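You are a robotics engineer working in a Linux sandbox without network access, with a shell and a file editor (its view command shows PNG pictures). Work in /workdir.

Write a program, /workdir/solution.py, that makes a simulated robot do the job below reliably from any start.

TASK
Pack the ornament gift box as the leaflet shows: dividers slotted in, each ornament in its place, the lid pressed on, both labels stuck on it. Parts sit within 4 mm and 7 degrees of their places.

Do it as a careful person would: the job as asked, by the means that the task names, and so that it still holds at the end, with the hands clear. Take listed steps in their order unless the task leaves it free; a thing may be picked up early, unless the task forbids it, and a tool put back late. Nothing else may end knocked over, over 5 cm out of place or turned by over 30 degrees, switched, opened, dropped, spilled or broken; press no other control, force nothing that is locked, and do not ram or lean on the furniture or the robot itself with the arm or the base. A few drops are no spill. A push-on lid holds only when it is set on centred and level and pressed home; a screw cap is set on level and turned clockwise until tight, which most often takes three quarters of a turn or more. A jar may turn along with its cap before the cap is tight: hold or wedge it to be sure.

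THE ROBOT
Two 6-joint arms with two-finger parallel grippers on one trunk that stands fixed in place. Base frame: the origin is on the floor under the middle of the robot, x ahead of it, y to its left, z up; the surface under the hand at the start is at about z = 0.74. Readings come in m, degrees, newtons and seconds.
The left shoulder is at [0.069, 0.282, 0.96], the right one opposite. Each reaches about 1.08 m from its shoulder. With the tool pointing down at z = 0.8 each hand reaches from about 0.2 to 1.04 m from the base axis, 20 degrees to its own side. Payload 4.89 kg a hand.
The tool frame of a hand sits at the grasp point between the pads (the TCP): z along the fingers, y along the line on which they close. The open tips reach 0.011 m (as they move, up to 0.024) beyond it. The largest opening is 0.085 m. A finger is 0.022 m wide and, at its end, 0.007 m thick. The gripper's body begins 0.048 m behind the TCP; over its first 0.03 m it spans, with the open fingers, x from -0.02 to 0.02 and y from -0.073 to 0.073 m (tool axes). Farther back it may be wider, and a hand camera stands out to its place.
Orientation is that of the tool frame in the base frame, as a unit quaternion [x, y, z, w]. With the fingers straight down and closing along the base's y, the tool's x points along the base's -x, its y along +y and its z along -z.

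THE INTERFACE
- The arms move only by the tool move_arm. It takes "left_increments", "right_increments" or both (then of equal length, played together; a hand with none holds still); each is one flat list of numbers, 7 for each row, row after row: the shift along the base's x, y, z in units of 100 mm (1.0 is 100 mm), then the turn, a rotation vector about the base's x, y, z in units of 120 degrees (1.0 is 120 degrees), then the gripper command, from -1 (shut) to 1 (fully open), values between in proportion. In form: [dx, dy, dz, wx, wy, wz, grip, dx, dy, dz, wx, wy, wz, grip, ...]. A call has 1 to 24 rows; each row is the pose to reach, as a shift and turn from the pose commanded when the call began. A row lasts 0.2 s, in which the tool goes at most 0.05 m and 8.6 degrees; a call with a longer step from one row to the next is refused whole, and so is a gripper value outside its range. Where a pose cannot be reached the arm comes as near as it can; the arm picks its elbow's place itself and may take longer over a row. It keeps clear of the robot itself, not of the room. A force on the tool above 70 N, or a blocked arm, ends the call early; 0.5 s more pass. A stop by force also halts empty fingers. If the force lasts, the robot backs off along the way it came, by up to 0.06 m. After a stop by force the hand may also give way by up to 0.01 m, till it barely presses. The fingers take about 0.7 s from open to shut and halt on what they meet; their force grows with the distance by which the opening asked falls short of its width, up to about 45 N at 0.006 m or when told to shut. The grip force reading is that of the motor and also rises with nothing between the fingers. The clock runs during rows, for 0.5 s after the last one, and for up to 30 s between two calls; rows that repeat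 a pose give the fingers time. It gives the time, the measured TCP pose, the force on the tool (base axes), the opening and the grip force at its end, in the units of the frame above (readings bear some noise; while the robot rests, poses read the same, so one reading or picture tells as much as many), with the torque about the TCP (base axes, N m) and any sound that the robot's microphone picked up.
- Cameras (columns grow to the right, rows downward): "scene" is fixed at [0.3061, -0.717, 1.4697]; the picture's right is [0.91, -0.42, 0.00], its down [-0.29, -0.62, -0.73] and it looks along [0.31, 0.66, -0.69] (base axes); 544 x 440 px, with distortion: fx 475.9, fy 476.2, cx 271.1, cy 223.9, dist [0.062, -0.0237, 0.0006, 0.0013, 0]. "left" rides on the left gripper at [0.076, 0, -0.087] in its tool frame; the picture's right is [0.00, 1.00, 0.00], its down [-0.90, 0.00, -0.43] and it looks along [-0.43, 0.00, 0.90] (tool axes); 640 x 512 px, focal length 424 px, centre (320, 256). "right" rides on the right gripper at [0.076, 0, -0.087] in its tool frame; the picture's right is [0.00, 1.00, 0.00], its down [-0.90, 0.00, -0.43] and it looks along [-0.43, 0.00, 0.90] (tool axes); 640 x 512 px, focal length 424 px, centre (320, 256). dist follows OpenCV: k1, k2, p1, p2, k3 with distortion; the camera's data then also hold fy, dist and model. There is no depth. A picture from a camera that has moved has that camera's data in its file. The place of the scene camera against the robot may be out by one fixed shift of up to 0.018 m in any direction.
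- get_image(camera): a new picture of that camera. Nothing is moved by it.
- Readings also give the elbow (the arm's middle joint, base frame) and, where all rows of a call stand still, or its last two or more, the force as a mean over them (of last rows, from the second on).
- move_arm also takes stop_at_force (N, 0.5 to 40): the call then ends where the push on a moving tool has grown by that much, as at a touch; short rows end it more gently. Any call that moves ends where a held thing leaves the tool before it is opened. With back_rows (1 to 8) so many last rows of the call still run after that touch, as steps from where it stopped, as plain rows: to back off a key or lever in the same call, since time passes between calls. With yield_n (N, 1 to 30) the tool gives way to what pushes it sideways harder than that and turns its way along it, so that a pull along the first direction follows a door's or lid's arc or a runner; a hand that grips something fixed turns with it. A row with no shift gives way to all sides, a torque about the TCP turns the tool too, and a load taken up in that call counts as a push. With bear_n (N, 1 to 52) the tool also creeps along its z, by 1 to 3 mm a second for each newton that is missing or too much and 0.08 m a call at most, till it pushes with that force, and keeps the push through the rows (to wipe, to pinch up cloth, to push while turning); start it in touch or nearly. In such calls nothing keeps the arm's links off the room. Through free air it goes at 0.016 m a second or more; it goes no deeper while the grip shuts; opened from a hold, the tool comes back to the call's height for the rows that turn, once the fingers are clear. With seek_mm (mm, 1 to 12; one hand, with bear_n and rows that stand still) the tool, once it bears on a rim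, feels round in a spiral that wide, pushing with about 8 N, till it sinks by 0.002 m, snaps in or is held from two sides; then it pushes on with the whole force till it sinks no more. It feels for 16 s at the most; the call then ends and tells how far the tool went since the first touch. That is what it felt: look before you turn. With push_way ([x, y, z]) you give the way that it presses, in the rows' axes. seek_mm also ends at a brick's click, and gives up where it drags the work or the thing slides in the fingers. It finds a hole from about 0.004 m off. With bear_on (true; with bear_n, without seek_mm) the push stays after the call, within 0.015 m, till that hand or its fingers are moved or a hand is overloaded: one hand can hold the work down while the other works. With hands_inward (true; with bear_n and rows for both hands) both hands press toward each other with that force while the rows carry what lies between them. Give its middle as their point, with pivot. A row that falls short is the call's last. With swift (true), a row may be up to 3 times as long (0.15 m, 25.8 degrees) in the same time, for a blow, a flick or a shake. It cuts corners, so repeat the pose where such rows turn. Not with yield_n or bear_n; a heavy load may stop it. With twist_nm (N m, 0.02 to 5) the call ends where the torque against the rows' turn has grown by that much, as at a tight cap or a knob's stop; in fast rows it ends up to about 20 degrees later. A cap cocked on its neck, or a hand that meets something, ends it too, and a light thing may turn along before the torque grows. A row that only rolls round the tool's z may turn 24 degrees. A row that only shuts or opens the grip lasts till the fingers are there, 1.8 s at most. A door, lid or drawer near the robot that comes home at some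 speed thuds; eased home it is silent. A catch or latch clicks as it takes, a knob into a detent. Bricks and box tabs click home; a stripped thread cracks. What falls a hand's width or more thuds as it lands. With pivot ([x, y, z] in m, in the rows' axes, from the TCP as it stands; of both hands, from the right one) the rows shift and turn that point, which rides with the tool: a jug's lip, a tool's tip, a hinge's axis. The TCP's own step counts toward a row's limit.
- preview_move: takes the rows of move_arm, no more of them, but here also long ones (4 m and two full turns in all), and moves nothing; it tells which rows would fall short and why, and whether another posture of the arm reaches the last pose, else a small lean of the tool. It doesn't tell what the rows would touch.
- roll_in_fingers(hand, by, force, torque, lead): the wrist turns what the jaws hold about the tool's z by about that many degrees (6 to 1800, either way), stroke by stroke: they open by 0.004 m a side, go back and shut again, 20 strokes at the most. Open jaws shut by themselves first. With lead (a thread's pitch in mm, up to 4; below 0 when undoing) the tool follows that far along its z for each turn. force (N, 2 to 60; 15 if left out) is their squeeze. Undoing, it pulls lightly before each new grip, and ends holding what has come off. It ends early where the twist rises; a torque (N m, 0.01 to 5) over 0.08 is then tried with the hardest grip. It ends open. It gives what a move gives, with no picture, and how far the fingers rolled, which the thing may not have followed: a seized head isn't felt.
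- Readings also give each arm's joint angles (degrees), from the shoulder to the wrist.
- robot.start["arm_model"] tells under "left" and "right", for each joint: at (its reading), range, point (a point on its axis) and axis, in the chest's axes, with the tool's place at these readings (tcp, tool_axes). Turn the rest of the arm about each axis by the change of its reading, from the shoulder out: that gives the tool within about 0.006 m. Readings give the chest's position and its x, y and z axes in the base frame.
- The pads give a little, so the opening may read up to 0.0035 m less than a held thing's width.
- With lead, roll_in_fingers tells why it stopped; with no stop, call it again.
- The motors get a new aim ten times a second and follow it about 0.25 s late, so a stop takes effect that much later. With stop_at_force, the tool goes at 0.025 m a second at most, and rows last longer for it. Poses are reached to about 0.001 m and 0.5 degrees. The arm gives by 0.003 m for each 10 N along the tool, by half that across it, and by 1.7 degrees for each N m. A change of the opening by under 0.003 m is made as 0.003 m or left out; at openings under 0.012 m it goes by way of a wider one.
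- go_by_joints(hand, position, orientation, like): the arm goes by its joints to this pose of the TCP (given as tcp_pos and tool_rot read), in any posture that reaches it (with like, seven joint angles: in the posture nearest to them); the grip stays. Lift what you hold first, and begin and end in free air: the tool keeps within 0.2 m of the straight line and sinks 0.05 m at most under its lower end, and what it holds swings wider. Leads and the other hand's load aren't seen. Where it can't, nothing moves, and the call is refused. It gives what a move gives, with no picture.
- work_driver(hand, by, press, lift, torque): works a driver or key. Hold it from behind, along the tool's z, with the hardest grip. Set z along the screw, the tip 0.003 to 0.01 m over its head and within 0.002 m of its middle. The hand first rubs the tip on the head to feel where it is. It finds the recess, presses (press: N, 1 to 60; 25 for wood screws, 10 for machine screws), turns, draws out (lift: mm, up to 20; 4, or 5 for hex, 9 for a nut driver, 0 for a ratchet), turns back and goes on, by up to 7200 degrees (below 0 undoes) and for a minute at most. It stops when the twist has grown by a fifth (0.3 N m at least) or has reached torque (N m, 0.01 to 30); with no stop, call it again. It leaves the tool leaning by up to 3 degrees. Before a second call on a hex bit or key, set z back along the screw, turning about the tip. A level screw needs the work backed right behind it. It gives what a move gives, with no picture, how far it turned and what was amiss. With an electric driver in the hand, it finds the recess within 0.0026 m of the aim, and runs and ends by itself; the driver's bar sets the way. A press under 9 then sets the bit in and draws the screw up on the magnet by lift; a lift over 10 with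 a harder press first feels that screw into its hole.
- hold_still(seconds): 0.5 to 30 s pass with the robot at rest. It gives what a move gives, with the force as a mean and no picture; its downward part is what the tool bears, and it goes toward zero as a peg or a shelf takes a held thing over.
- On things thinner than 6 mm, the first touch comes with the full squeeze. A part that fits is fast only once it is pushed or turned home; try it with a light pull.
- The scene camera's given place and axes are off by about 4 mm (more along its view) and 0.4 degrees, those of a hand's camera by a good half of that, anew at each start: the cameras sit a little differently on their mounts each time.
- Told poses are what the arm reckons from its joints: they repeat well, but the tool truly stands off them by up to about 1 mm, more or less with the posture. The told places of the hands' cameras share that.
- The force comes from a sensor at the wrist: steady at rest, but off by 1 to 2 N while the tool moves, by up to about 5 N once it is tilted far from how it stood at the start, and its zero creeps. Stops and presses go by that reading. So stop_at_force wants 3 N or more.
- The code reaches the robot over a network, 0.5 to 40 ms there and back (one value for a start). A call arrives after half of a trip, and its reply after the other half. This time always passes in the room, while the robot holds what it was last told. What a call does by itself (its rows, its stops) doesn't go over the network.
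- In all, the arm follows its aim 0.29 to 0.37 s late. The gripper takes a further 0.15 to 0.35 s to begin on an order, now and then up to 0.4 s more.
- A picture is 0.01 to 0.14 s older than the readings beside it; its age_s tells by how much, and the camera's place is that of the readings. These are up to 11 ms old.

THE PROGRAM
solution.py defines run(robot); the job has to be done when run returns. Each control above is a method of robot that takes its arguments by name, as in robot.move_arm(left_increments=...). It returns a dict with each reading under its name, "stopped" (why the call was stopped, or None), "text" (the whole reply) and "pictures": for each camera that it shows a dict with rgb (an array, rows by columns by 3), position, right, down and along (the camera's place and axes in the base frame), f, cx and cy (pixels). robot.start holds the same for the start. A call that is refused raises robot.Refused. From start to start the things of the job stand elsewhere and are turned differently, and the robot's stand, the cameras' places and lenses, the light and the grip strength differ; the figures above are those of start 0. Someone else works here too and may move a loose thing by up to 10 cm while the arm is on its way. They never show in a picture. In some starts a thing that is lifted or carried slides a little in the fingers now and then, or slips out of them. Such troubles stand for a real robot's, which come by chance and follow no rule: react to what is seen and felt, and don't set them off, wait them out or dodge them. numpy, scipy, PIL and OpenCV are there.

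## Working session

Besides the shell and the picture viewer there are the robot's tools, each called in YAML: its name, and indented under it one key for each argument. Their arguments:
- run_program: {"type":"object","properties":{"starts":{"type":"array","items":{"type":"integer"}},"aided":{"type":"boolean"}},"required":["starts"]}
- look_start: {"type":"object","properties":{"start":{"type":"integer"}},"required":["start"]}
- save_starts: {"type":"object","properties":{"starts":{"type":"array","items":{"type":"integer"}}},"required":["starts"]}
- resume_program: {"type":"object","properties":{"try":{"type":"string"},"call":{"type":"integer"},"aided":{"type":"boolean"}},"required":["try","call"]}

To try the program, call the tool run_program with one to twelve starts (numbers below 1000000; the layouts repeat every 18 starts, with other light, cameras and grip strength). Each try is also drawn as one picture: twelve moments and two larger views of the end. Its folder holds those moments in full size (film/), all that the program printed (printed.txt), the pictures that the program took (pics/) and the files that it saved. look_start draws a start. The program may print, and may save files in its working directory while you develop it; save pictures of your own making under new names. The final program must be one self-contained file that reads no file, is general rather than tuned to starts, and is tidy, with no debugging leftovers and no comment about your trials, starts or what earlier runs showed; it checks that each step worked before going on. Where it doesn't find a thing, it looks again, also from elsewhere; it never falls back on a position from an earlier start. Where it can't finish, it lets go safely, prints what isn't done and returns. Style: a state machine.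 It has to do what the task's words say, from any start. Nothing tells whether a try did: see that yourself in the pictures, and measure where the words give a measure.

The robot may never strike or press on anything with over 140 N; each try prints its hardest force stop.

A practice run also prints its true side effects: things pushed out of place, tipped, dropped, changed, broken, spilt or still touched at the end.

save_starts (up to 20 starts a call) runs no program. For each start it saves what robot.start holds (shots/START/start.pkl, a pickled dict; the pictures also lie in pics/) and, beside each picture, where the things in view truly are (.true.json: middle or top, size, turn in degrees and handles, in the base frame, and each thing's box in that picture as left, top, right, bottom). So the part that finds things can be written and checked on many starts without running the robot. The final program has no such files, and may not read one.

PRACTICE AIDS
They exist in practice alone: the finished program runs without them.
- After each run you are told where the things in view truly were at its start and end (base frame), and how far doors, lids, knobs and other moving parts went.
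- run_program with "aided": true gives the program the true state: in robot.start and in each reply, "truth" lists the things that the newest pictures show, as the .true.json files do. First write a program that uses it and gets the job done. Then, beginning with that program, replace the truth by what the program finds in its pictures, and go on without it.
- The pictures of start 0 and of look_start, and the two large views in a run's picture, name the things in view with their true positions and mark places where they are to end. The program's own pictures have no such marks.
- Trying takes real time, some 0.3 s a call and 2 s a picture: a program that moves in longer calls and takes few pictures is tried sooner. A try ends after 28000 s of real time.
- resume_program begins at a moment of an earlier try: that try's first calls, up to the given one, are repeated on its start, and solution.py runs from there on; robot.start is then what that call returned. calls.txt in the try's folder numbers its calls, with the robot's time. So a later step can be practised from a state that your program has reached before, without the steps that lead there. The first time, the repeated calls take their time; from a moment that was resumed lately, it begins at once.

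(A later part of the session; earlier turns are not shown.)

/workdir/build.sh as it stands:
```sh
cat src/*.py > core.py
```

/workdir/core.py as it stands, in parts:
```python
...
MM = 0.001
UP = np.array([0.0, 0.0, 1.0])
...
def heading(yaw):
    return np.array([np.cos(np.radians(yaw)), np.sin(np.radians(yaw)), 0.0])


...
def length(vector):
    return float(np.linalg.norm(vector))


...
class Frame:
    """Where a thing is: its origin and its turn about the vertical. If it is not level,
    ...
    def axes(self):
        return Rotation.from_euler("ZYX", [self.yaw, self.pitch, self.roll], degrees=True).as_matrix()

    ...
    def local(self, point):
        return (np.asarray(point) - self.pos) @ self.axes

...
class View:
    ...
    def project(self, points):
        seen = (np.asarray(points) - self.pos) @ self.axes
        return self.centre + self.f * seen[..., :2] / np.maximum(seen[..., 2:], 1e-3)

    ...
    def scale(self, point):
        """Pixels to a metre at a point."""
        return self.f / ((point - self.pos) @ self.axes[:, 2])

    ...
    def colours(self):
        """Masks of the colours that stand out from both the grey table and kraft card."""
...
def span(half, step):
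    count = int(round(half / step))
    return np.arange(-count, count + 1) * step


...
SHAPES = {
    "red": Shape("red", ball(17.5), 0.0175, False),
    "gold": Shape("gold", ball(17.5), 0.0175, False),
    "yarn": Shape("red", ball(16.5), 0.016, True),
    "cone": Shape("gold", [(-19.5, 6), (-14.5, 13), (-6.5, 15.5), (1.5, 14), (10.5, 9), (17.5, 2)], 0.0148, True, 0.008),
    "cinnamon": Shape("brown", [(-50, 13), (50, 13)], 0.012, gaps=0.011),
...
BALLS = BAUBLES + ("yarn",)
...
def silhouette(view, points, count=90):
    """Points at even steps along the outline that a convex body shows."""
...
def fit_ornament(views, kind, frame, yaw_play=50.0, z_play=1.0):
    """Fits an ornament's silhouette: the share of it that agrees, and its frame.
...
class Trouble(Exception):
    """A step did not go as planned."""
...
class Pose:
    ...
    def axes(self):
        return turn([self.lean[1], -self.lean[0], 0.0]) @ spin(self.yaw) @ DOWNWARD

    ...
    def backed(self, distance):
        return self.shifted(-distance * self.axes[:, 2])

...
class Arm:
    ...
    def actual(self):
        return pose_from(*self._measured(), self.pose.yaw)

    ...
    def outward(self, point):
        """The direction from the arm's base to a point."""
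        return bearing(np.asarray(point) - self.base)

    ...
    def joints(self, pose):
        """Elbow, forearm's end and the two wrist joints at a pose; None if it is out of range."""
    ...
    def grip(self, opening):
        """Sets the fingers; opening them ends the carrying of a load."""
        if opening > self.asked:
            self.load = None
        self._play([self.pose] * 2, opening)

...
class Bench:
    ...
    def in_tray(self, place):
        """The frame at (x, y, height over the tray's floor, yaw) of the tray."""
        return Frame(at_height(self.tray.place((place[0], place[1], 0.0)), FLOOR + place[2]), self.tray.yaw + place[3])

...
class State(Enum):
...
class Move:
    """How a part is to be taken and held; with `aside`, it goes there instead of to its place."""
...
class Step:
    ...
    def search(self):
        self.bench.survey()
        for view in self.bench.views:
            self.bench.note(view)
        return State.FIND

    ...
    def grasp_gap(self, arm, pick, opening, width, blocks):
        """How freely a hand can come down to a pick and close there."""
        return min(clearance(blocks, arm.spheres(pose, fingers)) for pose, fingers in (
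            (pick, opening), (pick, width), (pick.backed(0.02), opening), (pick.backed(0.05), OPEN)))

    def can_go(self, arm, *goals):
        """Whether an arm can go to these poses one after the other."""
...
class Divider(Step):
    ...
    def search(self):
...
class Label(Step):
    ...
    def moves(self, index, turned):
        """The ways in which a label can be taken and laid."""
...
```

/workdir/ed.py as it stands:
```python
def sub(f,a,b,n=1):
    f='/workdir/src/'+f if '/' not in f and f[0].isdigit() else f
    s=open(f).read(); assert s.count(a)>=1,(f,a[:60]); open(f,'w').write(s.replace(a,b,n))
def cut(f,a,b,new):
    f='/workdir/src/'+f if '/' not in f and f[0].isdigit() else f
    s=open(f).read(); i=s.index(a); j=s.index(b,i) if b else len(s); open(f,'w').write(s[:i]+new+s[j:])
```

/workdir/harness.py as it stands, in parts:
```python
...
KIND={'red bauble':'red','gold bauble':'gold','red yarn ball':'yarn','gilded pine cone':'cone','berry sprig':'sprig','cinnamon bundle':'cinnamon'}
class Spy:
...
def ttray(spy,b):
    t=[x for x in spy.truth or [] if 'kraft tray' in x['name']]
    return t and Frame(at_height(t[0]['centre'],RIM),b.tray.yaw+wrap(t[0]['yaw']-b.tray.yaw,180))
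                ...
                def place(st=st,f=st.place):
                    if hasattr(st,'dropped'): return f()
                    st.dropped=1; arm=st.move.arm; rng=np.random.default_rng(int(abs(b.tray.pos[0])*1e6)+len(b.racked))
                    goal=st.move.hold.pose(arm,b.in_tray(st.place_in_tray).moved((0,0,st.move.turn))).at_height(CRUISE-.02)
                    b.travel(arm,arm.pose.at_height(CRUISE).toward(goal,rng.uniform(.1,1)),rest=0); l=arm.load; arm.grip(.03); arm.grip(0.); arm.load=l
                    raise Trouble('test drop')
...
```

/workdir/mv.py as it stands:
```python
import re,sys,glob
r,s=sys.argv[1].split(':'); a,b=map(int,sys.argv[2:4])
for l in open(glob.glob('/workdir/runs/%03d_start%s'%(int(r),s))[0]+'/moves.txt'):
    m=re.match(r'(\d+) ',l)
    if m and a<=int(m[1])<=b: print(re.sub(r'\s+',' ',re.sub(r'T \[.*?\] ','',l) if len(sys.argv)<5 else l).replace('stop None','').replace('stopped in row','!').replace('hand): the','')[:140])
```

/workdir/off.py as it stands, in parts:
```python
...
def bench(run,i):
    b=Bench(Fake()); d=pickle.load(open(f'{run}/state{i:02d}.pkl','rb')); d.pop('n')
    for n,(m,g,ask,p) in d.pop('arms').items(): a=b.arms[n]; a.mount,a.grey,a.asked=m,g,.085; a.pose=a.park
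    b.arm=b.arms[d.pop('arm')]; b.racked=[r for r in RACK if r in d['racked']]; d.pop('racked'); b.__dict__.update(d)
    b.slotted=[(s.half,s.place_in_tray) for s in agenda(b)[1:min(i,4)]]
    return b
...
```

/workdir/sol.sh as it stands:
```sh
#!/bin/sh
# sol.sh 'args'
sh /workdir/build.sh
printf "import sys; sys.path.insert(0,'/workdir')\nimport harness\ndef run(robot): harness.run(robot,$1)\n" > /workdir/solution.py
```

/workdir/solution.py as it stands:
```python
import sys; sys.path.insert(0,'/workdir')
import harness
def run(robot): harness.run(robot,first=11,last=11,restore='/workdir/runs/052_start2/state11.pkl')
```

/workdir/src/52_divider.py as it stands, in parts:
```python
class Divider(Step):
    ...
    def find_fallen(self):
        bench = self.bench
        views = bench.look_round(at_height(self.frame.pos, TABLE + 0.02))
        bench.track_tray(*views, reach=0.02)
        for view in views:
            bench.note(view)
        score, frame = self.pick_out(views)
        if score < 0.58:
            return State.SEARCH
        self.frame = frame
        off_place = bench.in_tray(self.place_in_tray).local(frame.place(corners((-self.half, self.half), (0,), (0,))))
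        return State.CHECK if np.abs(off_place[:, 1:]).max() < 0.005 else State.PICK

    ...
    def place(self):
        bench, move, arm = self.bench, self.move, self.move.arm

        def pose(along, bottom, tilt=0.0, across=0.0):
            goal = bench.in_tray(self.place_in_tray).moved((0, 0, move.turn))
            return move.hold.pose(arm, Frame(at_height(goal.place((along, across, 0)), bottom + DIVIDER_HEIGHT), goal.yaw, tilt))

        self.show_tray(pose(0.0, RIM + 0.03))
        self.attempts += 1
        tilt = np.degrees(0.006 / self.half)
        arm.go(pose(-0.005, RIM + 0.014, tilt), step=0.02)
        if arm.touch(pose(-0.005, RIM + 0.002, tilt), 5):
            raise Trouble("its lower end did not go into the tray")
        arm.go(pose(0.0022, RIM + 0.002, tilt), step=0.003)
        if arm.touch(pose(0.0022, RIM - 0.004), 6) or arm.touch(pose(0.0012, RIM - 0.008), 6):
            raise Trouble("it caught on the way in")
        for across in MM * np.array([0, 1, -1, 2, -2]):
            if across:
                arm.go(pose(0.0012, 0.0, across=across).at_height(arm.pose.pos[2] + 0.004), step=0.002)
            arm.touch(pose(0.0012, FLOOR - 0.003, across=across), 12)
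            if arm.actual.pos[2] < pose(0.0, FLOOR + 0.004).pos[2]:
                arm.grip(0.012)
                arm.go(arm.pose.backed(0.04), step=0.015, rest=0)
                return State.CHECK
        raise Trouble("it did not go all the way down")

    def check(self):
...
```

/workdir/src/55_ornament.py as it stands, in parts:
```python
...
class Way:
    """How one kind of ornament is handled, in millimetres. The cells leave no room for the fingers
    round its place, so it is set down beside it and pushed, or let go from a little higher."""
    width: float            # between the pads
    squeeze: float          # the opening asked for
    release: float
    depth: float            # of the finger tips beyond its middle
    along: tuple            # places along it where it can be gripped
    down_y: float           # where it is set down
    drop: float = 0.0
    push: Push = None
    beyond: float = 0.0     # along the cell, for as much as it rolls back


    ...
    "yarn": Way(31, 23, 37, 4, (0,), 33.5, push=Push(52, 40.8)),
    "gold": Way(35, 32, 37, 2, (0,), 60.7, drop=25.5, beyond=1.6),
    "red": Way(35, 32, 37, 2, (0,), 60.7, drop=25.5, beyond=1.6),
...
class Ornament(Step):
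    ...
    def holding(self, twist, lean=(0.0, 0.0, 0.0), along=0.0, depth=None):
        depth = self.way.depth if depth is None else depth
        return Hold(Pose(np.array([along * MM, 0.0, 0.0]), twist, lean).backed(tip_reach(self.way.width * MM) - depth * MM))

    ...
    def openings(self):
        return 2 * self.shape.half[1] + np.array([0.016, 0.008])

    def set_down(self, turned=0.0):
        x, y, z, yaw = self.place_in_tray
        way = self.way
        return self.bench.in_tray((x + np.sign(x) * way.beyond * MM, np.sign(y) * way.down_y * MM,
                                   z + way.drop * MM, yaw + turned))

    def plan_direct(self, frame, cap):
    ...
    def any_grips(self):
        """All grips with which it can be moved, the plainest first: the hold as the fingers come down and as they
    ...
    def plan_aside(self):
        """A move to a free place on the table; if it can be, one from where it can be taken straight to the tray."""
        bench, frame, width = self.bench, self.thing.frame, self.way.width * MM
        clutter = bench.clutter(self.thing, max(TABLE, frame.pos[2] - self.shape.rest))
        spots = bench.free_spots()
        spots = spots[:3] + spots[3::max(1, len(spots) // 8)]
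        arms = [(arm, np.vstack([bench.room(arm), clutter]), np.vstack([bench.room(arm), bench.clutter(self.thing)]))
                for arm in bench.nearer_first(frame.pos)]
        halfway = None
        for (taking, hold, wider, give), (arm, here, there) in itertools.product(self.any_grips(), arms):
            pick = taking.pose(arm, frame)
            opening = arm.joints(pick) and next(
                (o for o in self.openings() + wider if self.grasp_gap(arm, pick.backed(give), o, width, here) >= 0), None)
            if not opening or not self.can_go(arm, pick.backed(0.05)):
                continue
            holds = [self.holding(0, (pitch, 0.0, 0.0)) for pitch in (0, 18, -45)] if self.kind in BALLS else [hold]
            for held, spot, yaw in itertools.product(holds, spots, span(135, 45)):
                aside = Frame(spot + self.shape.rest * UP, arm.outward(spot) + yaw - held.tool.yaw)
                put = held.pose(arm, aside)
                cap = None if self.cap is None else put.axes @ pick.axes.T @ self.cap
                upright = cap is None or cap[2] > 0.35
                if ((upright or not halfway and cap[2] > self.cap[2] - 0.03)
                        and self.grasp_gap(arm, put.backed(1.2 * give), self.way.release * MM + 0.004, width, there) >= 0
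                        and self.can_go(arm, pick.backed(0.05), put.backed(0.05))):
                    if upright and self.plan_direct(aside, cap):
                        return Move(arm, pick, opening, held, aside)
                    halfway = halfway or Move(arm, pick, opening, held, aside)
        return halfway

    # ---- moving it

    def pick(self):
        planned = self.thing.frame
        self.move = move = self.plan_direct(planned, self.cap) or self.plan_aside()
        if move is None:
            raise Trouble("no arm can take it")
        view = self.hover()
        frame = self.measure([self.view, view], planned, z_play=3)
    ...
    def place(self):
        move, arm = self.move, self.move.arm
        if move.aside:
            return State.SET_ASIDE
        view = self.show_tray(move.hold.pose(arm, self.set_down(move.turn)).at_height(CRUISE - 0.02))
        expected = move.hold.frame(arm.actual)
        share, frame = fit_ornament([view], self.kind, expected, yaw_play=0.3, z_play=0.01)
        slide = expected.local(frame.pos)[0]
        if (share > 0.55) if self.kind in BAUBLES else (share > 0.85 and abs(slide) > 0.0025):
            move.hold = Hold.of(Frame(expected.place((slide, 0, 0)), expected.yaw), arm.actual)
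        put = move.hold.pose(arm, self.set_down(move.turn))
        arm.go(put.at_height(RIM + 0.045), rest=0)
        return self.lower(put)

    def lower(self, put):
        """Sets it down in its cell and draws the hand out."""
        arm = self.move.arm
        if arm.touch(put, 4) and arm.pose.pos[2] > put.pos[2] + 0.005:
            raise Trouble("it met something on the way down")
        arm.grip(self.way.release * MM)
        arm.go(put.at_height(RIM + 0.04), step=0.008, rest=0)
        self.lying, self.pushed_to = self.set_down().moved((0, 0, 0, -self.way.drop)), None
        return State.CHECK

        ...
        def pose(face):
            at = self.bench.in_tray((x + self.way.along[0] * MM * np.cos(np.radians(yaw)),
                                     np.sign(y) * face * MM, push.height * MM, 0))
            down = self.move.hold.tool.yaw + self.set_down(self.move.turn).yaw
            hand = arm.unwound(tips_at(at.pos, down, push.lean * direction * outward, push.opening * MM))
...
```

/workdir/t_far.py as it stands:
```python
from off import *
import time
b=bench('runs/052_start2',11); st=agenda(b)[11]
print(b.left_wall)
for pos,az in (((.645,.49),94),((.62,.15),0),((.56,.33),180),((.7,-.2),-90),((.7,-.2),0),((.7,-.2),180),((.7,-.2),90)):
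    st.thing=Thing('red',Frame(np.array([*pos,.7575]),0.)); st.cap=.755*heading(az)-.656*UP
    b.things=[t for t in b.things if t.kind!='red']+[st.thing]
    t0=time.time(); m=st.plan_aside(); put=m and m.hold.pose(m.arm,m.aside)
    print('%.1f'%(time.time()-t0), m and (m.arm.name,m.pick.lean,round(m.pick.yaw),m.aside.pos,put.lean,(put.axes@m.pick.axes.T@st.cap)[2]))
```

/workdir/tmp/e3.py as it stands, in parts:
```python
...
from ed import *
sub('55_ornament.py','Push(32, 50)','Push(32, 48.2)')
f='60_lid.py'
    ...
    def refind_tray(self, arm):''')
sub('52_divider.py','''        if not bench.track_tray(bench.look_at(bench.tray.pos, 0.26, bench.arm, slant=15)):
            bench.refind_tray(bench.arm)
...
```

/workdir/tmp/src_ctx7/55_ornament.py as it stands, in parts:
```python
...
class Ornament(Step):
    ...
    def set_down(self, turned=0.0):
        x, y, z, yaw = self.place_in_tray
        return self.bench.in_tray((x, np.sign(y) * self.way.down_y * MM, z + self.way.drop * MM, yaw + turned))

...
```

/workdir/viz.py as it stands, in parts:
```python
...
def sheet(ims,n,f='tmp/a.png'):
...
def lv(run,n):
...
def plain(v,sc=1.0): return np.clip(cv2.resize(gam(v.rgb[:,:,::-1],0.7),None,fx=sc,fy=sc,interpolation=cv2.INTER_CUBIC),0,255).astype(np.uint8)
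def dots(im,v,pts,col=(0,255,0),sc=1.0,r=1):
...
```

```bash
cd /workdir && python3 - <<'E'
from ed import *
cut('55_ornament.py','''        halfway = None
''','    # ---- moving it','''        halfway = None
        for (taking, hold, wider, give), (arm, here, there) in itertools.product(self.any_grips(), arms):
            pick = taking.pose(arm, frame)
            holds = [self.holding(0, (pitch, 0.0, 0.0)) for pitch in (0, 18, -45)] if self.kind in BALLS else [hold]
            if self.cap is not None:
                least = 0.35 if halfway else min(0.35, self.cap[2] - 0.03)
                holds = [held for held in holds if held.tool.axes[2] @ pick.axes.T @ self.cap > least]
            opening = holds and arm.joints(pick) and next(
                (o for o in self.openings() + wider if self.grasp_gap(arm, pick.backed(give), o, width, here) >= 0), None)
            if not opening or not self.can_go(arm, pick.backed(0.05)):
                continue
            for held, spot, yaw in itertools.product(holds, spots, span(135, 45)):
                aside = Frame(spot + self.shape.rest * UP, arm.outward(spot) + yaw - held.tool.yaw)
                put = held.pose(arm, aside)
                cap = None if self.cap is None else put.axes @ pick.axes.T @ self.cap
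                if (self.grasp_gap(arm, put.backed(1.2 * give), self.way.release * MM + 0.004, width, there) >= 0
                        and self.can_go(arm, pick.backed(0.05), put.backed(0.05))):
                    halfway = halfway or Move(arm, pick, opening, held, aside)
                    if cap is not None and cap[2] < 0.35:
                        break
                    if self.plan_direct(aside, cap):
                        return Move(arm, pick, opening, held, aside)
        return halfway

''')
E
sh build.sh; sed -i 's/,((.7,-.2),-90),((.7,-.2),0),((.7,-.2),180),((.7,-.2),90)/,((.4,.2),0),((.4,.2),90),((.4,.2),180),((.4,.2),-90)/' t_far.py; python3 t_far.py;  sh sol.sh "first=11,last=11,restore='/workdir/runs/052_start2/state11.pkl'"
```

```text
0.655
1.9 ('left', array([0., 0., 0.]), 0, array([0.4  , 0.2  , 0.757]), array([0., 0., 0.]), np.float64(-0.656))
0.4 ('left', array([-19.053,  11.   ,   0.   ]), -180, array([0.4  , 0.2  , 0.757]), array([44.001,  9.429,  0.   ]), np.float64(0.3983063275260612))
0.3 ('left', array([22.,  0.,  0.]), 0, array([0.4  , 0.2  , 0.757]), array([44.001,  9.429,  0.   ]), np.float64(0.43866154214792774))
0.4 ('left', array([-19.053,  11.   ,   0.   ]), -180, array([ 0.34 , -0.16 ,  0.757]), array([ 42.489, -14.822,   0.   ]), np.float64(0.3983063275260614))
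0.4 ('left', array([-11.   , -19.053,   0.   ]), -90, array([ 0.34 , -0.16 ,  0.757]), array([ 42.489, -14.822,   0.   ]), np.float64(0.3983063275260613))
0.3 ('left', array([22.,  0.,  0.]), 0, array([ 0.34 , -0.16 ,  0.757]), array([ 42.489, -14.822,   0.   ]), np.float64(0.4386615421479279))
0.3 ('left', array([11.   , 19.053,  0.   ]), 90, array([ 0.34 , -0.16 ,  0.757]), array([ 42.489, -14.822,   0.   ]), np.float64(0.3983063275260613))
```

resume_program:
  try: "052_start2"
  call: 278
  aided: true

```text
start 2: the program ran to its end; ended at 640 s after 60 calls; force stops 0; side effects: none; picture: runs/060_start2/film.png
truly, at the start (base frame, m): large kraft tray middle [0.46, 0.019, 0.762], turned 175.0 degrees; long divider middle [0.673, -0.016, 0.764], turned -73.0 degrees; short divider middle [0.705, -0.006, 0.764], turned -73.0 degrees; short divider middle [0.738, 0.003, 0.764], turned -73.0 degrees; red bauble middle [0.395, 0.298, 0.76], turned -24.0 degrees; red bauble middle [0.645, 0.492, 0.756], turned 125.0 degrees; gold bauble middle [0.338, 0.161, 0.76], turned -31.0 degrees; gold bauble middle [0.508, 0.212, 0.764], turned 23.0 degrees; red yarn ball middle [0.727, 0.388, 0.76], turned 85.0 degrees; red yarn ball middle [0.717, 0.463, 0.756], turned 27.0 degrees; gilded pine cone middle [0.623, 0.37, 0.759], turned 180.0 degrees; gilded pine cone middle [0.623, 0.25, 0.759], turned 0.0 degrees; berry sprig middle [0.812, 0.305, 0.754], turned -7.0 degrees; cinnamon bundle middle [0.437, 0.448, 0.752], turned -158.0 degrees; berry sprig middle [0.678, 0.248, 0.758], turned 0.0 degrees; cinnamon bundle middle [0.741, 0.188, 0.756], turned 81.0 degrees
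truly, at the end (base frame, m): large kraft tray middle [0.457, 0.016, 0.762], turned 174.0 degrees; long divider middle [0.456, 0.016, 0.762], turned 174.0 degrees; short divider middle [0.399, 0.021, 0.762], turned -96.0 degrees; short divider middle [0.513, 0.01, 0.762], turned -95.0 degrees; red bauble middle [0.368, -0.037, 0.763], turned -21.0 degrees; red bauble middle [0.537, 0.069, 0.764], turned 112.0 degrees; gold bauble middle [0.379, 0.084, 0.763], turned -65.0 degrees; gold bauble middle [0.536, -0.053, 0.763], turned -122.0 degrees; red yarn ball middle [0.375, 0.048, 0.76], turned 84.0 degrees; red yarn ball middle [0.536, -0.017, 0.76], turned 26.0 degrees; gilded pine cone middle [0.542, 0.033, 0.76], turned 83.0 degrees; gilded pine cone middle [0.37, -0.001, 0.76], turned -94.0 degrees; berry sprig middle [0.812, 0.305, 0.754], turned -7.0 degrees; cinnamon bundle middle [0.437, 0.448, 0.752], turned -158.0 degrees; berry sprig middle [0.678, 0.248, 0.758], turned 0.0 degrees; cinnamon bundle middle [0.741, 0.188, 0.756], turned 81.0 degrees
Not done: the second red bauble (it seems to be 9 mm and 0 degrees off its place)
calls 338 pics 12 t 640.5
```

```bash
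cd /workdir && cut -c1-140 runs/060_start2/log.txt
```

```text
#11 the second red bauble  @278 t=0
   find>pick @282 cpu 0
   pick>set_aside @290 cpu 2 left lean 0 yaw 0 open 51 w 34.7 ASIDE
   set_aside>find @295 cpu 0
   find>pick @304 cpu 1
   pick>set_aside @312 cpu 0 left lean 22 yaw 92 open 51 w 34.7 ASIDE
   set_aside>find @317 cpu 0
   find>pick @321 cpu 0
   pick>place @329 cpu 0 right lean 15 yaw -4 open 51 w 34.7 
   place>check @335 cpu 0 trayerr [1.4 0.3 0.2]
   check>done @337 cpu 0 err [ 8.6 -0.3  0. ] trayerr [1.1 0.8 0.3] TRUE [10.  -0.2  0. ] tilt 17
Not done: the second red bauble (it seems to be 9 mm and 0 degrees off its place)
calls 338 pics 12 t 640.5
```

```bash
cd /workdir && python3 mv.py 60:2 320 337 T; cat > t_b.py <<'E'
from viz import *
import os,sys
R,a,b=sys.argv[1],int(sys.argv[2]),int(sys.argv[3]); name=sys.argv[4]
ns=[int(f[1:5]) for f in sorted(os.listdir(R)) if f[0]=='v' and a<=int(f[1:5])<=b]
ims=[]
for n in ns:
    v=lv(R,n); xs=[x for x in v.truth if x['name']==name]
    if not xs: continue
    x=min(xs,key=lambda x:length(v.project(np.array(x['centre']))-(320,280)))
    c=np.array(x['centre']); print(n,v.d['tag'][1],x['centre'],x['yaw'],x['tilt'],'tcp',v.pose.pos,'intool',(c-v.pose.pos)@v.pose.axes*1000)
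    im=plain(v); s=int(v.scale(c)*float(sys.argv[5]))
    ims.append(cv2.resize(cv2.getRectSubPix(im,(s,s),tuple(map(float,v.project(c).round()))),(250,250),interpolation=cv2.INTER_CUBIC))
sheet(ims,5)
E
python3 t_b.py runs/060_start2 317 337 "red bauble" .08
```

```text
320 r t613 [ 363.4 -155. 867.6] F [0.9 0.5 0.9] T [-40. 70. 70.] w 85.3 rows 13  
322 r t615 [ 344.8 -176.5 827.8] F [-0.1 0.3 1.6] T [-70. -40. 0.] w 85.3 rows 9  
324 r t617 [ 344.8 -176.5 827.8] F [-0.5 0.4 1.7] T [-80. -80. -10.] w 51.3 rows 2  
325 r t618 [ 343.3 -173.6 811.3] F [0.4 0.5 1.4] T [-90. 30. 30.] w 51.3 rows 1  
326 r t620 [ 338.9 -165.2 777.4] F [0.1 0.5 1.5] T [-100. -30. 20.] w 51.3 rows 9 stop 6 
327 r t622 [ 338.9 -165.2 777.4] F [-0.3 0.4 1.3] T [-70. -90. 10.] w 34.7 rows 2  
328 r t623 [ 338.9 -165.2 777.4] F [0.5 0.4 1.5] T [-80. 20. 30.] w 34.7 rows 2  
329 r t625 [ 346.1 -179.2 835.5] F [-0.1 0.1 0.3] T [ 30. -10. 20.] w 34.7 rows 5  
330 r t628 [548.2 68.1 860.1] F [ 0. -0.4 0.9] T [70. 0. 20.] w 34.7 rows 12  
332 r t629 [549.9 66.9 828.8] F [ 0.3 -0.3 0.9] T [ 50. 30. -10.] w 34.7 rows 1  
333 r t631 [550. 67. 807.5] F [ 0. -0.4 1.4] T [ 90. -20. 0.] w 34.7 rows 6 stop 4 
334 r t632 [550.1 67. 807.5] F [-0.3 -0.2 1.2] T [ 60. -50. 10.] w 36.7 rows 2  
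335 r t634 [550. 67. 823.6] F [ 0.1 -0.3 0.4] T [ 50. 20. -30.] w 36.7 rows 3  
336 r t636 [540.8 46.5 901.7] F [0.7 0.9 0.9] T [-90. 30. 70.] w 84.7 rows 9  
321 find [0.34, -0.16, 0.759] 102.0 66 tcp [ 0.363 -0.155  0.868] intool [-18.364   0.483 109.677]
323 pick [0.34, -0.16, 0.759] 102.0 66 tcp [ 0.345 -0.176  0.828] intool [-3.951  0.413 70.802]
331 place [0.551, 0.068, 0.841] 103.0 57 tcp [0.548 0.068 0.86 ] intool [-2.762  0.091 19.106]
337 check [0.537, 0.069, 0.764] 112.0 17 tcp [0.541 0.046 0.902] intool [-42.617  21.288 131.197]
```

View /workdir/tmp/a.png

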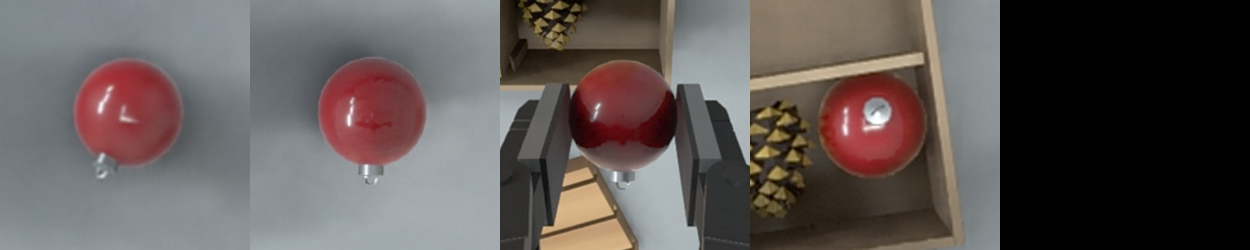

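```bash
cd /workdir && cat > t_bd.py <<'E'
from viz import *
import os,sys,re
from harness import KIND
PL={8:('gold',84,-61.3),9:('gold',-84,61.3),10:('red',84,61.3),11:('red',-84,-61.3)}
for R in sys.argv[1:]:
    L=open(R+'/log.txt').read(); M={int(l.split()[0]):l for l in open(R+'/moves.txt') if l[0].isdigit()}
    for i,(k,x,y) in PL.items():
        m=re.search(r'#%d .*?pick>place @(\d+).*?place>check @(\d+).*?check>\w+ @(\d+)'%i,L,re.S)
        if not m: continue
        a,b,c=map(int,m.groups()); n=[n for n in range(a,b) if os.path.exists(R+'/v%04d.pkl'%n)][0]
        v,w=lv(R,n),lv(R,c); T=ttray(w); sg=np.sign([x,y])
        put=np.array(re.search(r'\[(.*?)\]',M[b-1])[1].split(),float)*MM
        def sph(v,near):
            t=min([t for t in v.truth if KIND.get(t['name'])==k],key=lambda t:length(t['centre']-near)); return np.array(t['centre'])-.0025*np.sin(np.radians(t['tilt']))*sg[0]*heading(T.yaw),t['tilt']
        h,t0=sph(v,v.pose.pos); e,t1=sph(w,put); rel=h-v.pose.pos+put
        f=lambda p:(T.local(p)[:2]*1000-(x,y))*sg
        out=sg[0]*heading(T.yaw); side=np.sign(v.pose.axes[:,0]@out)
        print(R[-8:],i,'capside %+d'%side,'tcp',f(put).round(1),'release',f(rel).round(1),t0,'final',f(e).round(1),t1,'inhand %.1f'%((h-v.pose.pos)@out*1000),'z %.1f'%((v.pose.pos-h)[2]*1000))
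E
python3 t_bd.py runs/052_start{1,2,4,5,8} runs/060_start2
```

```text
2_start1 8 capside +1 tcp [-1.8 -1.3] release [-1.2 -1.3] 50 final [-1.8 -1.2] 51 inhand 0.6 z 18.6
2_start1 9 capside +1 tcp [0.  0.3] release [-1.1  0.5] 50 final [-0.8 -0.2] 51 inhand -1.1 z 19.1
2_start1 10 capside +1 tcp [0.2 0.2] release [-0.1 -0.2] 49 final [ 0.  -0.3] 50 inhand -0.3 z 18.2
2_start1 11 capside +1 tcp [-2.1 -2. ] release [-2.2 -2.4] 49 final [-1.9 -2.3] 49 inhand -0.1 z 20.0
2_start2 8 capside +1 tcp [-0.7 -1.2] release [-1.7 -1.7] 51 final [-1.3 -1.8] 52 inhand -1.1 z 19.1
2_start2 9 capside +1 tcp [ 0.2 -0.8] release [ 0.  -0.2] 51 final [-0.2 -0.9] 52 inhand -0.2 z 19.2
2_start2 10 capside +1 tcp [-2.2  0.5] release [-2.8  1.1] 50 final [-3.   0.7] 51 inhand -0.6 z 21.2
2_start2 11 capside -1 tcp [ 1.2 -1.6] release [-1.  -0.2] 131 final [-1.1 -1.7] 119 inhand -2.2 z 20.3
2_start4 8 capside +1 tcp [0.4 0.5] release [-0.4  0.5] 50 final [0.3 0.4] 51 inhand -0.9 z 19.2
2_start4 9 capside +1 tcp [-2.1 -0.1] release [-3.1  0. ] 49 final [-3.1 -0.4] 50 inhand -1.0 z 21.6
2_start4 10 capside +1 tcp [ 1.9 -1.8] release [ 0.2 -2.3] 51 final [ 1.  -2.1] 52 inhand -1.7 z 20.0
2_start4 11 capside +1 tcp [-3.1 -0.9] release [-3.9 -1.4] 50 final [-3.9 -1.2] 50 inhand -0.8 z 23.6
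2_start5 8 capside +1 tcp [-0.8 -0.5] release [-0.7 -0.1] 50 final [-1.1 -1.1] 51 inhand 0.1 z 19.7
2_start5 9 capside +1 tcp [ 0.8 -0.9] release [ 0.2 -1.4] 50 final [ 0.3 -1.3] 51 inhand -0.6 z 19.1
2_start5 10 capside +1 tcp [-1.  -0.9] release [-2.4 -1.3] 50 final [-1.6 -0.9] 51 inhand -1.4 z 20.9
2_start5 11 capside +1 tcp [-1.  -0.1] release [-0.8  0.2] 51 final [-1.8  0.5] 51 inhand 0.2 z 20.9
2_start8 8 capside +1 tcp [-0.1  0.1] release [-1.  0.] 50 final [-1.   0.2] 51 inhand -0.9 z 21.2
2_start8 9 capside +1 tcp [-1.5 -1.3] release [-2.4 -1.2] 50 final [-3.  -0.9] 51 inhand -0.9 z 22.1
2_start8 10 capside +1 tcp [-1.1 -1.4] release [-2.  -0.8] 50 final [-2.7 -1.6] 51 inhand -0.9 z 22.0
2_start8 11 capside +1 tcp [-0.9  0.4] release [-1.4  0.8] 49 final [-1.6  0.4] 50 inhand -0.6 z 19.9
0_start2 11 capside -1 tcp [ 3.3 -0.8] release [ 4.  -0.7] 57 final [-10.7  -0.2] 17 inhand 0.7 z 19.1
```

```bash
cd /workdir && cat > t_bh.py <<'E'
from viz import *
import os,sys,re
from harness import KIND
PL={8:('gold',84,-61.3),9:('gold',-84,61.3),10:('red',84,61.3),11:('red',-84,-61.3)}
ims=[];E=[]
for R in sys.argv[1:]:
    L=open(R+'/log.txt').read()
    for i,(k,x,y) in PL.items():
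        m=re.search(r'#%d .*?pick>place @(\d+).*?place>check @(\d+)'%i,L,re.S)
        if not m: continue
        a,b=map(int,m.groups()); n=[n for n in range(a,b) if os.path.exists(R+'/v%04d.pkl'%n)][0]
        v=lv(R,n); T=ttray(v) or v.tray
        t=min([t for t in v.truth if KIND.get(t['name'])==k],key=lambda t:length(t['centre']-v.pose.pos))
        if t['tilt']>100: continue
        tl=np.radians(t['tilt']); h=np.array(t['centre'])-.0025*(np.sin(tl)*np.sign(x)*heading(T.yaw)+np.cos(tl)*UP)
        ex=Frame(v.pose.pos+v.pose.axes[:,2]*.0207,0.); tool=lambda p:(p-ex.pos)@v.pose.axes*1000
        o=[fit_ornament([v],k,ex,z_play=z) for z in (.01,1,3,20)]
        tt=(v.tray.local(T.pos)*1000)[:2]
        print(R[-8:],i,'true',tool(h).round(1)[[0,2]],*['%.2f %s'%(s,tool(f.pos).round(1)[[0,2]]) for s,f in o]); E.append([tool(f.pos)-tool(h) for s,f in o])
        im=plain(v); im[v.colours[k]&v.clear]//=2; dots(im,v,silhouette(v,o[2][1].place(SHAPES[k].points)))
        ims.append(cv2.getRectSubPix(im,(170,170),tuple(map(float,v.project(h).round()))))
sheet(ims,7); print(np.mean(E,0).round(1)[:,[0,2]].T,np.std(E,0).round(1)[:,[0,2]].T)
E
python3 t_bh.py runs/052_start{1,2,4,5,8} runs/060_start2
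```

```text
2_start1 8 true [ 0.6 -0.5] 0.69 [ 1.5 -0. ] 0.71 [1.4 0.2] 0.75 [-2.   3.7] 0.73 [-4.3  6.9]
2_start1 9 true [-1.1  0. ] 0.90 [-0.1 -0. ] 0.90 [-0.6  0.6] 0.87 [-3.1  4.1] 0.84 [-6.4  8.5]
2_start1 10 true [-0.3 -0.9] 0.80 [0.4 0. ] 0.80 [0.2 0.3] 0.81 [-1.5  2.6] 0.76 [-5.   7.3]
2_start1 11 true [-0.1  0.9] 0.90 [1.8 0. ] 0.89 [1.3 0.6] 0.88 [-2.8  6.3] 0.84 [-6.4 11.3]
2_start2 8 true [-1. -0.] 0.73 [ 1.6 -0. ] 0.71 [1.2 0.5] 0.60 [-6.8 11.9] 0.50 [-11.   17.9]
2_start2 9 true [-0.2  0.1] 0.64 [-0.3  0. ] 0.63 [-1.   0.8] 0.62 [-3.4  4.4] 0.65 [-7.   9.7]
2_start2 10 true [-0.5  2.1] 0.73 [ 2.1 -0. ] 0.68 [1.8 0.4] 0.62 [-1.9  5.8] 0.50 [-15.7  26. ]
2_start4 8 true [-0.9  0.1] 0.74 [-0.7  0. ] 0.76 [-1.2  0.6] 0.69 [-2.7  2.9] 0.64 [-5.3  6.6]
2_start4 9 true [-1.   2.5] 0.86 [1.6 0. ] 0.84 [1.2 0.5] 0.84 [-1.8  4.9] 0.80 [-7.1 12.2]
2_start4 10 true [-1.7  0.9] 0.71 [-1.6 -0. ] 0.71 [-1.9  0.4] 0.70 [-3.7  3. ] 0.67 [-6.4  6.9]
2_start4 11 true [-0.9  4.5] 0.86 [3. 0.] 0.86 [2.7 0.4] 0.85 [-0.4  5.1] 0.81 [-8.4 17.2]
2_start5 8 true [0.  0.6] 0.78 [0.6 0. ] 0.79 [0.1 0.7] 0.78 [-2.1  4. ] 0.76 [-5.7  9.2]
2_start5 9 true [-0.6  0. ] 0.83 [0.1 0. ] 0.83 [-0.3  0.7] 0.81 [-2.8  4.3] 0.82 [-5.8  8.5]
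2_start5 10 true [-1.4  1.8] 0.83 [0.4 0. ] 0.82 [0.1 0.4] 0.82 [-2.3  3.9] 0.81 [-7.5 11.5]
2_start5 11 true [0.2 1.8] 0.89 [1.6 0. ] 0.89 [1.3 0.5] 0.86 [-1.2  4.1] 0.85 [-5.2 10. ]
2_start8 8 true [-1.   2.1] 0.85 [0.5 0. ] 0.71 [-0.1  0.8] 0.72 [-2.2  3.8] 0.70 [-6.  9.]
2_start8 9 true [-0.9  3. ] 0.76 [ 1.5 -0. ] 0.80 [0.9 0.7] 0.75 [-1.7  4.5] 0.58 [-11.   17.6]
2_start8 10 true [-0.8  2.9] 0.81 [ 1.3 -0. ] 0.83 [1.  0.5] 0.75 [-2.   4.8] 0.71 [-6.5 11. ]
2_start8 11 true [-0.6  0.8] 0.65 [0.9 0. ] 0.65 [0.6 0.4] 0.63 [-2.9  5.3] 0.53 [-16.1  23.6]
0_start2 11 true [-0.7 -0.2] 0.77 [ 2.7 -0. ] 0.77 [2.4 0.5] 0.71 [-10.   18.5] 0.68 [-13.8  24.5]
[[ 1.6  1.2 -2.2 -7.4]
 [-1.1 -0.6  4.3 11.6]] [[1.1 1.1 2.  3.4]
 [1.4 1.4 4.  5.8]]
```

View /workdir/tmp/a.png

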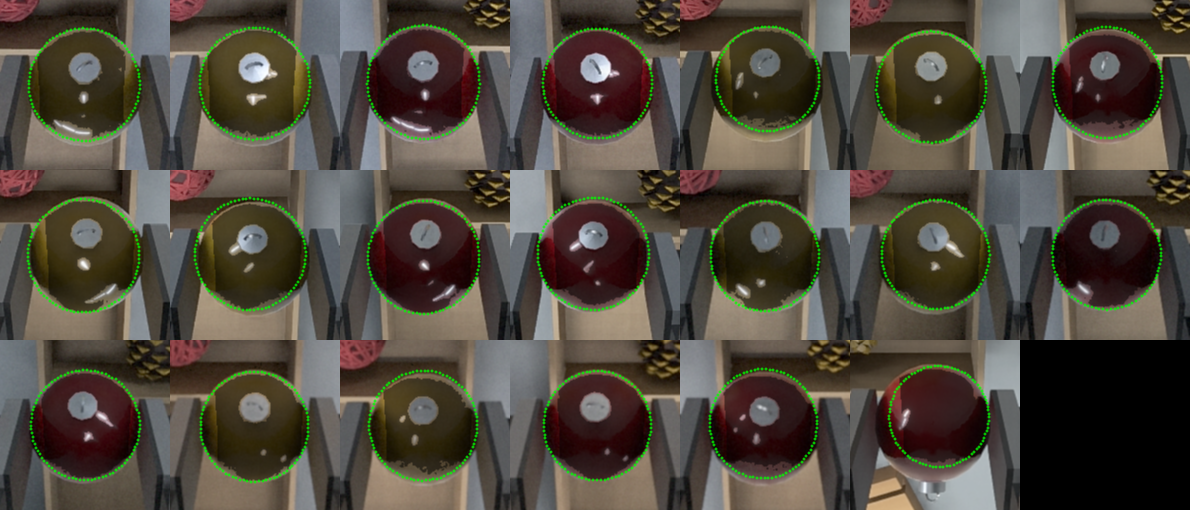

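```bash
cd /workdir && cat > t_bp.py <<'E'
from viz import *
import os,sys,re
from harness import KIND
PL={4:'cone',5:'cone',6:'yarn',7:'yarn',8:'gold',9:'gold',10:'red',11:'red',12:'cinnamon',13:'cinnamon',14:'sprig',15:'sprig'}
for R in sys.argv[1:]:
    L=open(R+'/log.txt').read(); M={int(l.split()[0]):l for l in open(R+'/moves.txt') if l[0].isdigit()}; o=[]
    for i,k in PL.items():
        m=re.search(r'#%d [^#]*?pick>place @(\d+)[^#]*?place>check @(\d+)'%i,L,re.S)
        if not m: continue
        a,b=map(int,m.groups()); ex=lambda r:[n for n in r if os.path.exists(R+'/v%04d.pkl'%n)][0]
        h,v=lv(R,ex(range(a,0,-1))),lv(R,ex(range(a,b))); pk=np.array(re.search(r'\[(.*?)\]',M[a-1])[1].split(),float)*MM
        def sph(v,near):
            t=min([t for t in v.truth if KIND.get(t['name'])==k],key=lambda t:length(t['centre']-near)); return np.array(t['centre']),t['tilt']
        try: c0,t0=sph(h,pk); c1,t1=sph(v,v.pose.pos)
        except ValueError: continue
        p0=(c0-pk)@h.pose.axes*1000; p1=(c1-v.pose.pos)@v.pose.axes*1000
        o.append('%d:%.0f,%.0f,%.0f>%.0f,%.0f'%(i,*p0,*(p1-p0)[[0,2]]))
    print(R[-6:],' '.join(o))
E
python3 t_bp.py runs/052_start{1,2,4,5,8}
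```

```text
start1 4:5,-0,17>0,4 5:-4,0,19>1,-0 6:-1,-0,21>0,-0 7:-2,-0,19>1,-1 8:2,0,19>0,-0 9:1,-0,19>-1,-0 10:2,1,18>-0,-0 11:1,1,19>1,1 12:0,0,17>-0,-0 13:-1,-0,18>1,-1 14:1,-0,23>-1,-1 15:0,0,24>-0,-0
start2 4:5,-0,17>-0,-0 5:-4,-0,19>0,0 6:1,-1,19>0,0 7:1,-0,18>-0,0 8:1,-0,19>0,-0 9:1,-0,19>1,0 10:1,-1,20>1,1 11:0,2,20>0,-0 12:-0,-0,18>0,-0 13:0,-0,16>1,-0 14:0,1,21>0,-1 15:-1,0,25>1,-1
start4 4:-3,-0,19>-0,1 5:-5,-0,20>0,0 6:0,-0,20>0,-1 7:1,0,19>0,0 8:1,-0,20>-0,-0 9:1,-1,21>0,0 10:1,1,20>-0,0 11:1,1,20>-0,4 12:0,-0,17>1,-0 14:0,1,21>1,0 15:0,-1,23>1,-0
start5 4:6,1,17>-1,-0 5:-2,1,19>-0,1 6:0,-0,19>1,0 7:0,-0,20>0,1 8:1,0,20>1,-0 9:1,-1,20>0,-0 10:1,0,21>-0,0 11:2,0,21>0,0 12:2,0,16>0,0 13:1,-2,17>-1,-0 14:0,-0,24>-0,-0 15:1,-1,22>-0,-1
start8 4:-4,-0,20>-1,0 5:5,-1,17>-0,0 6:1,-0,19>-0,0 7:0,0,19>1,-0 8:0,-0,21>1,-0 9:1,-1,22>0,0 10:1,0,22>0,0 11:1,-1,19>1,1 12:1,0,15>-0,0 13:1,1,19>0,-0 14:1,-1,22>-1,-0 15:0,1,23>0,-1
```

```bash
cd /workdir && python3 - <<'E'
from ed import *
sub('55_ornament.py','Way(35, 32, 37, 2, (0,), 60.7, drop=25.5, beyond=1.6)','Way(35, 32, 37, 4.5, (0,), 60.9, drop=28)',2)
sub('55_ornament.py','''    beyond: float = 0.0     # along the cell, for as much as it rolls back
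''','')
sub('55_ornament.py','''        way = self.way
        return self.bench.in_tray((x + np.sign(x) * way.beyond * MM, np.sign(y) * way.down_y * MM,
                                   z + way.drop * MM, yaw + turned))''','''        return self.bench.in_tray((x, np.sign(y) * self.way.down_y * MM, z + self.way.drop * MM, yaw + turned))''')
sub('55_ornament.py','''        if (share > 0.55) if self.kind in BAUBLES else (share > 0.85 and abs(slide) > 0.0025):''','''        if share > 0.8 and abs(slide) > 0.005 and self.kind not in BAUBLES:''')
sub('55_ornament.py','''put.pos[2] + 0.005:
            raise Trouble("it met''','''put.pos[2] + (0.005 if self.way.drop else 0.012):
            raise Trouble("it met''')
sub('52_divider.py','''            if arm.actual.pos[2] < pose(0.0, FLOOR + 0.004).pos[2]:
                arm.grip(0.012)
                arm.go(arm.pose.backed(0.04), step=0.015, rest=0)
                return State.CHECK
        raise Trouble("it did not go all the way down")
''','''            short = arm.actual.pos[2] - pose(0.0, FLOOR).pos[2]
            if short < 0.004:
                break
        if short > 0.011:
            raise Trouble("it did not go all the way down")
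        arm.grip(0.012)
        arm.go(arm.pose.backed(0.04), step=0.015, rest=0)
        return State.CHECK
''')
sub('52_divider.py','np.abs(off_place[:, 1:]).max() < 0.005','np.abs(off_place[:, 1:]).max() < 0.003')
E
sh sol.sh ""
```

```text
(no output)
```

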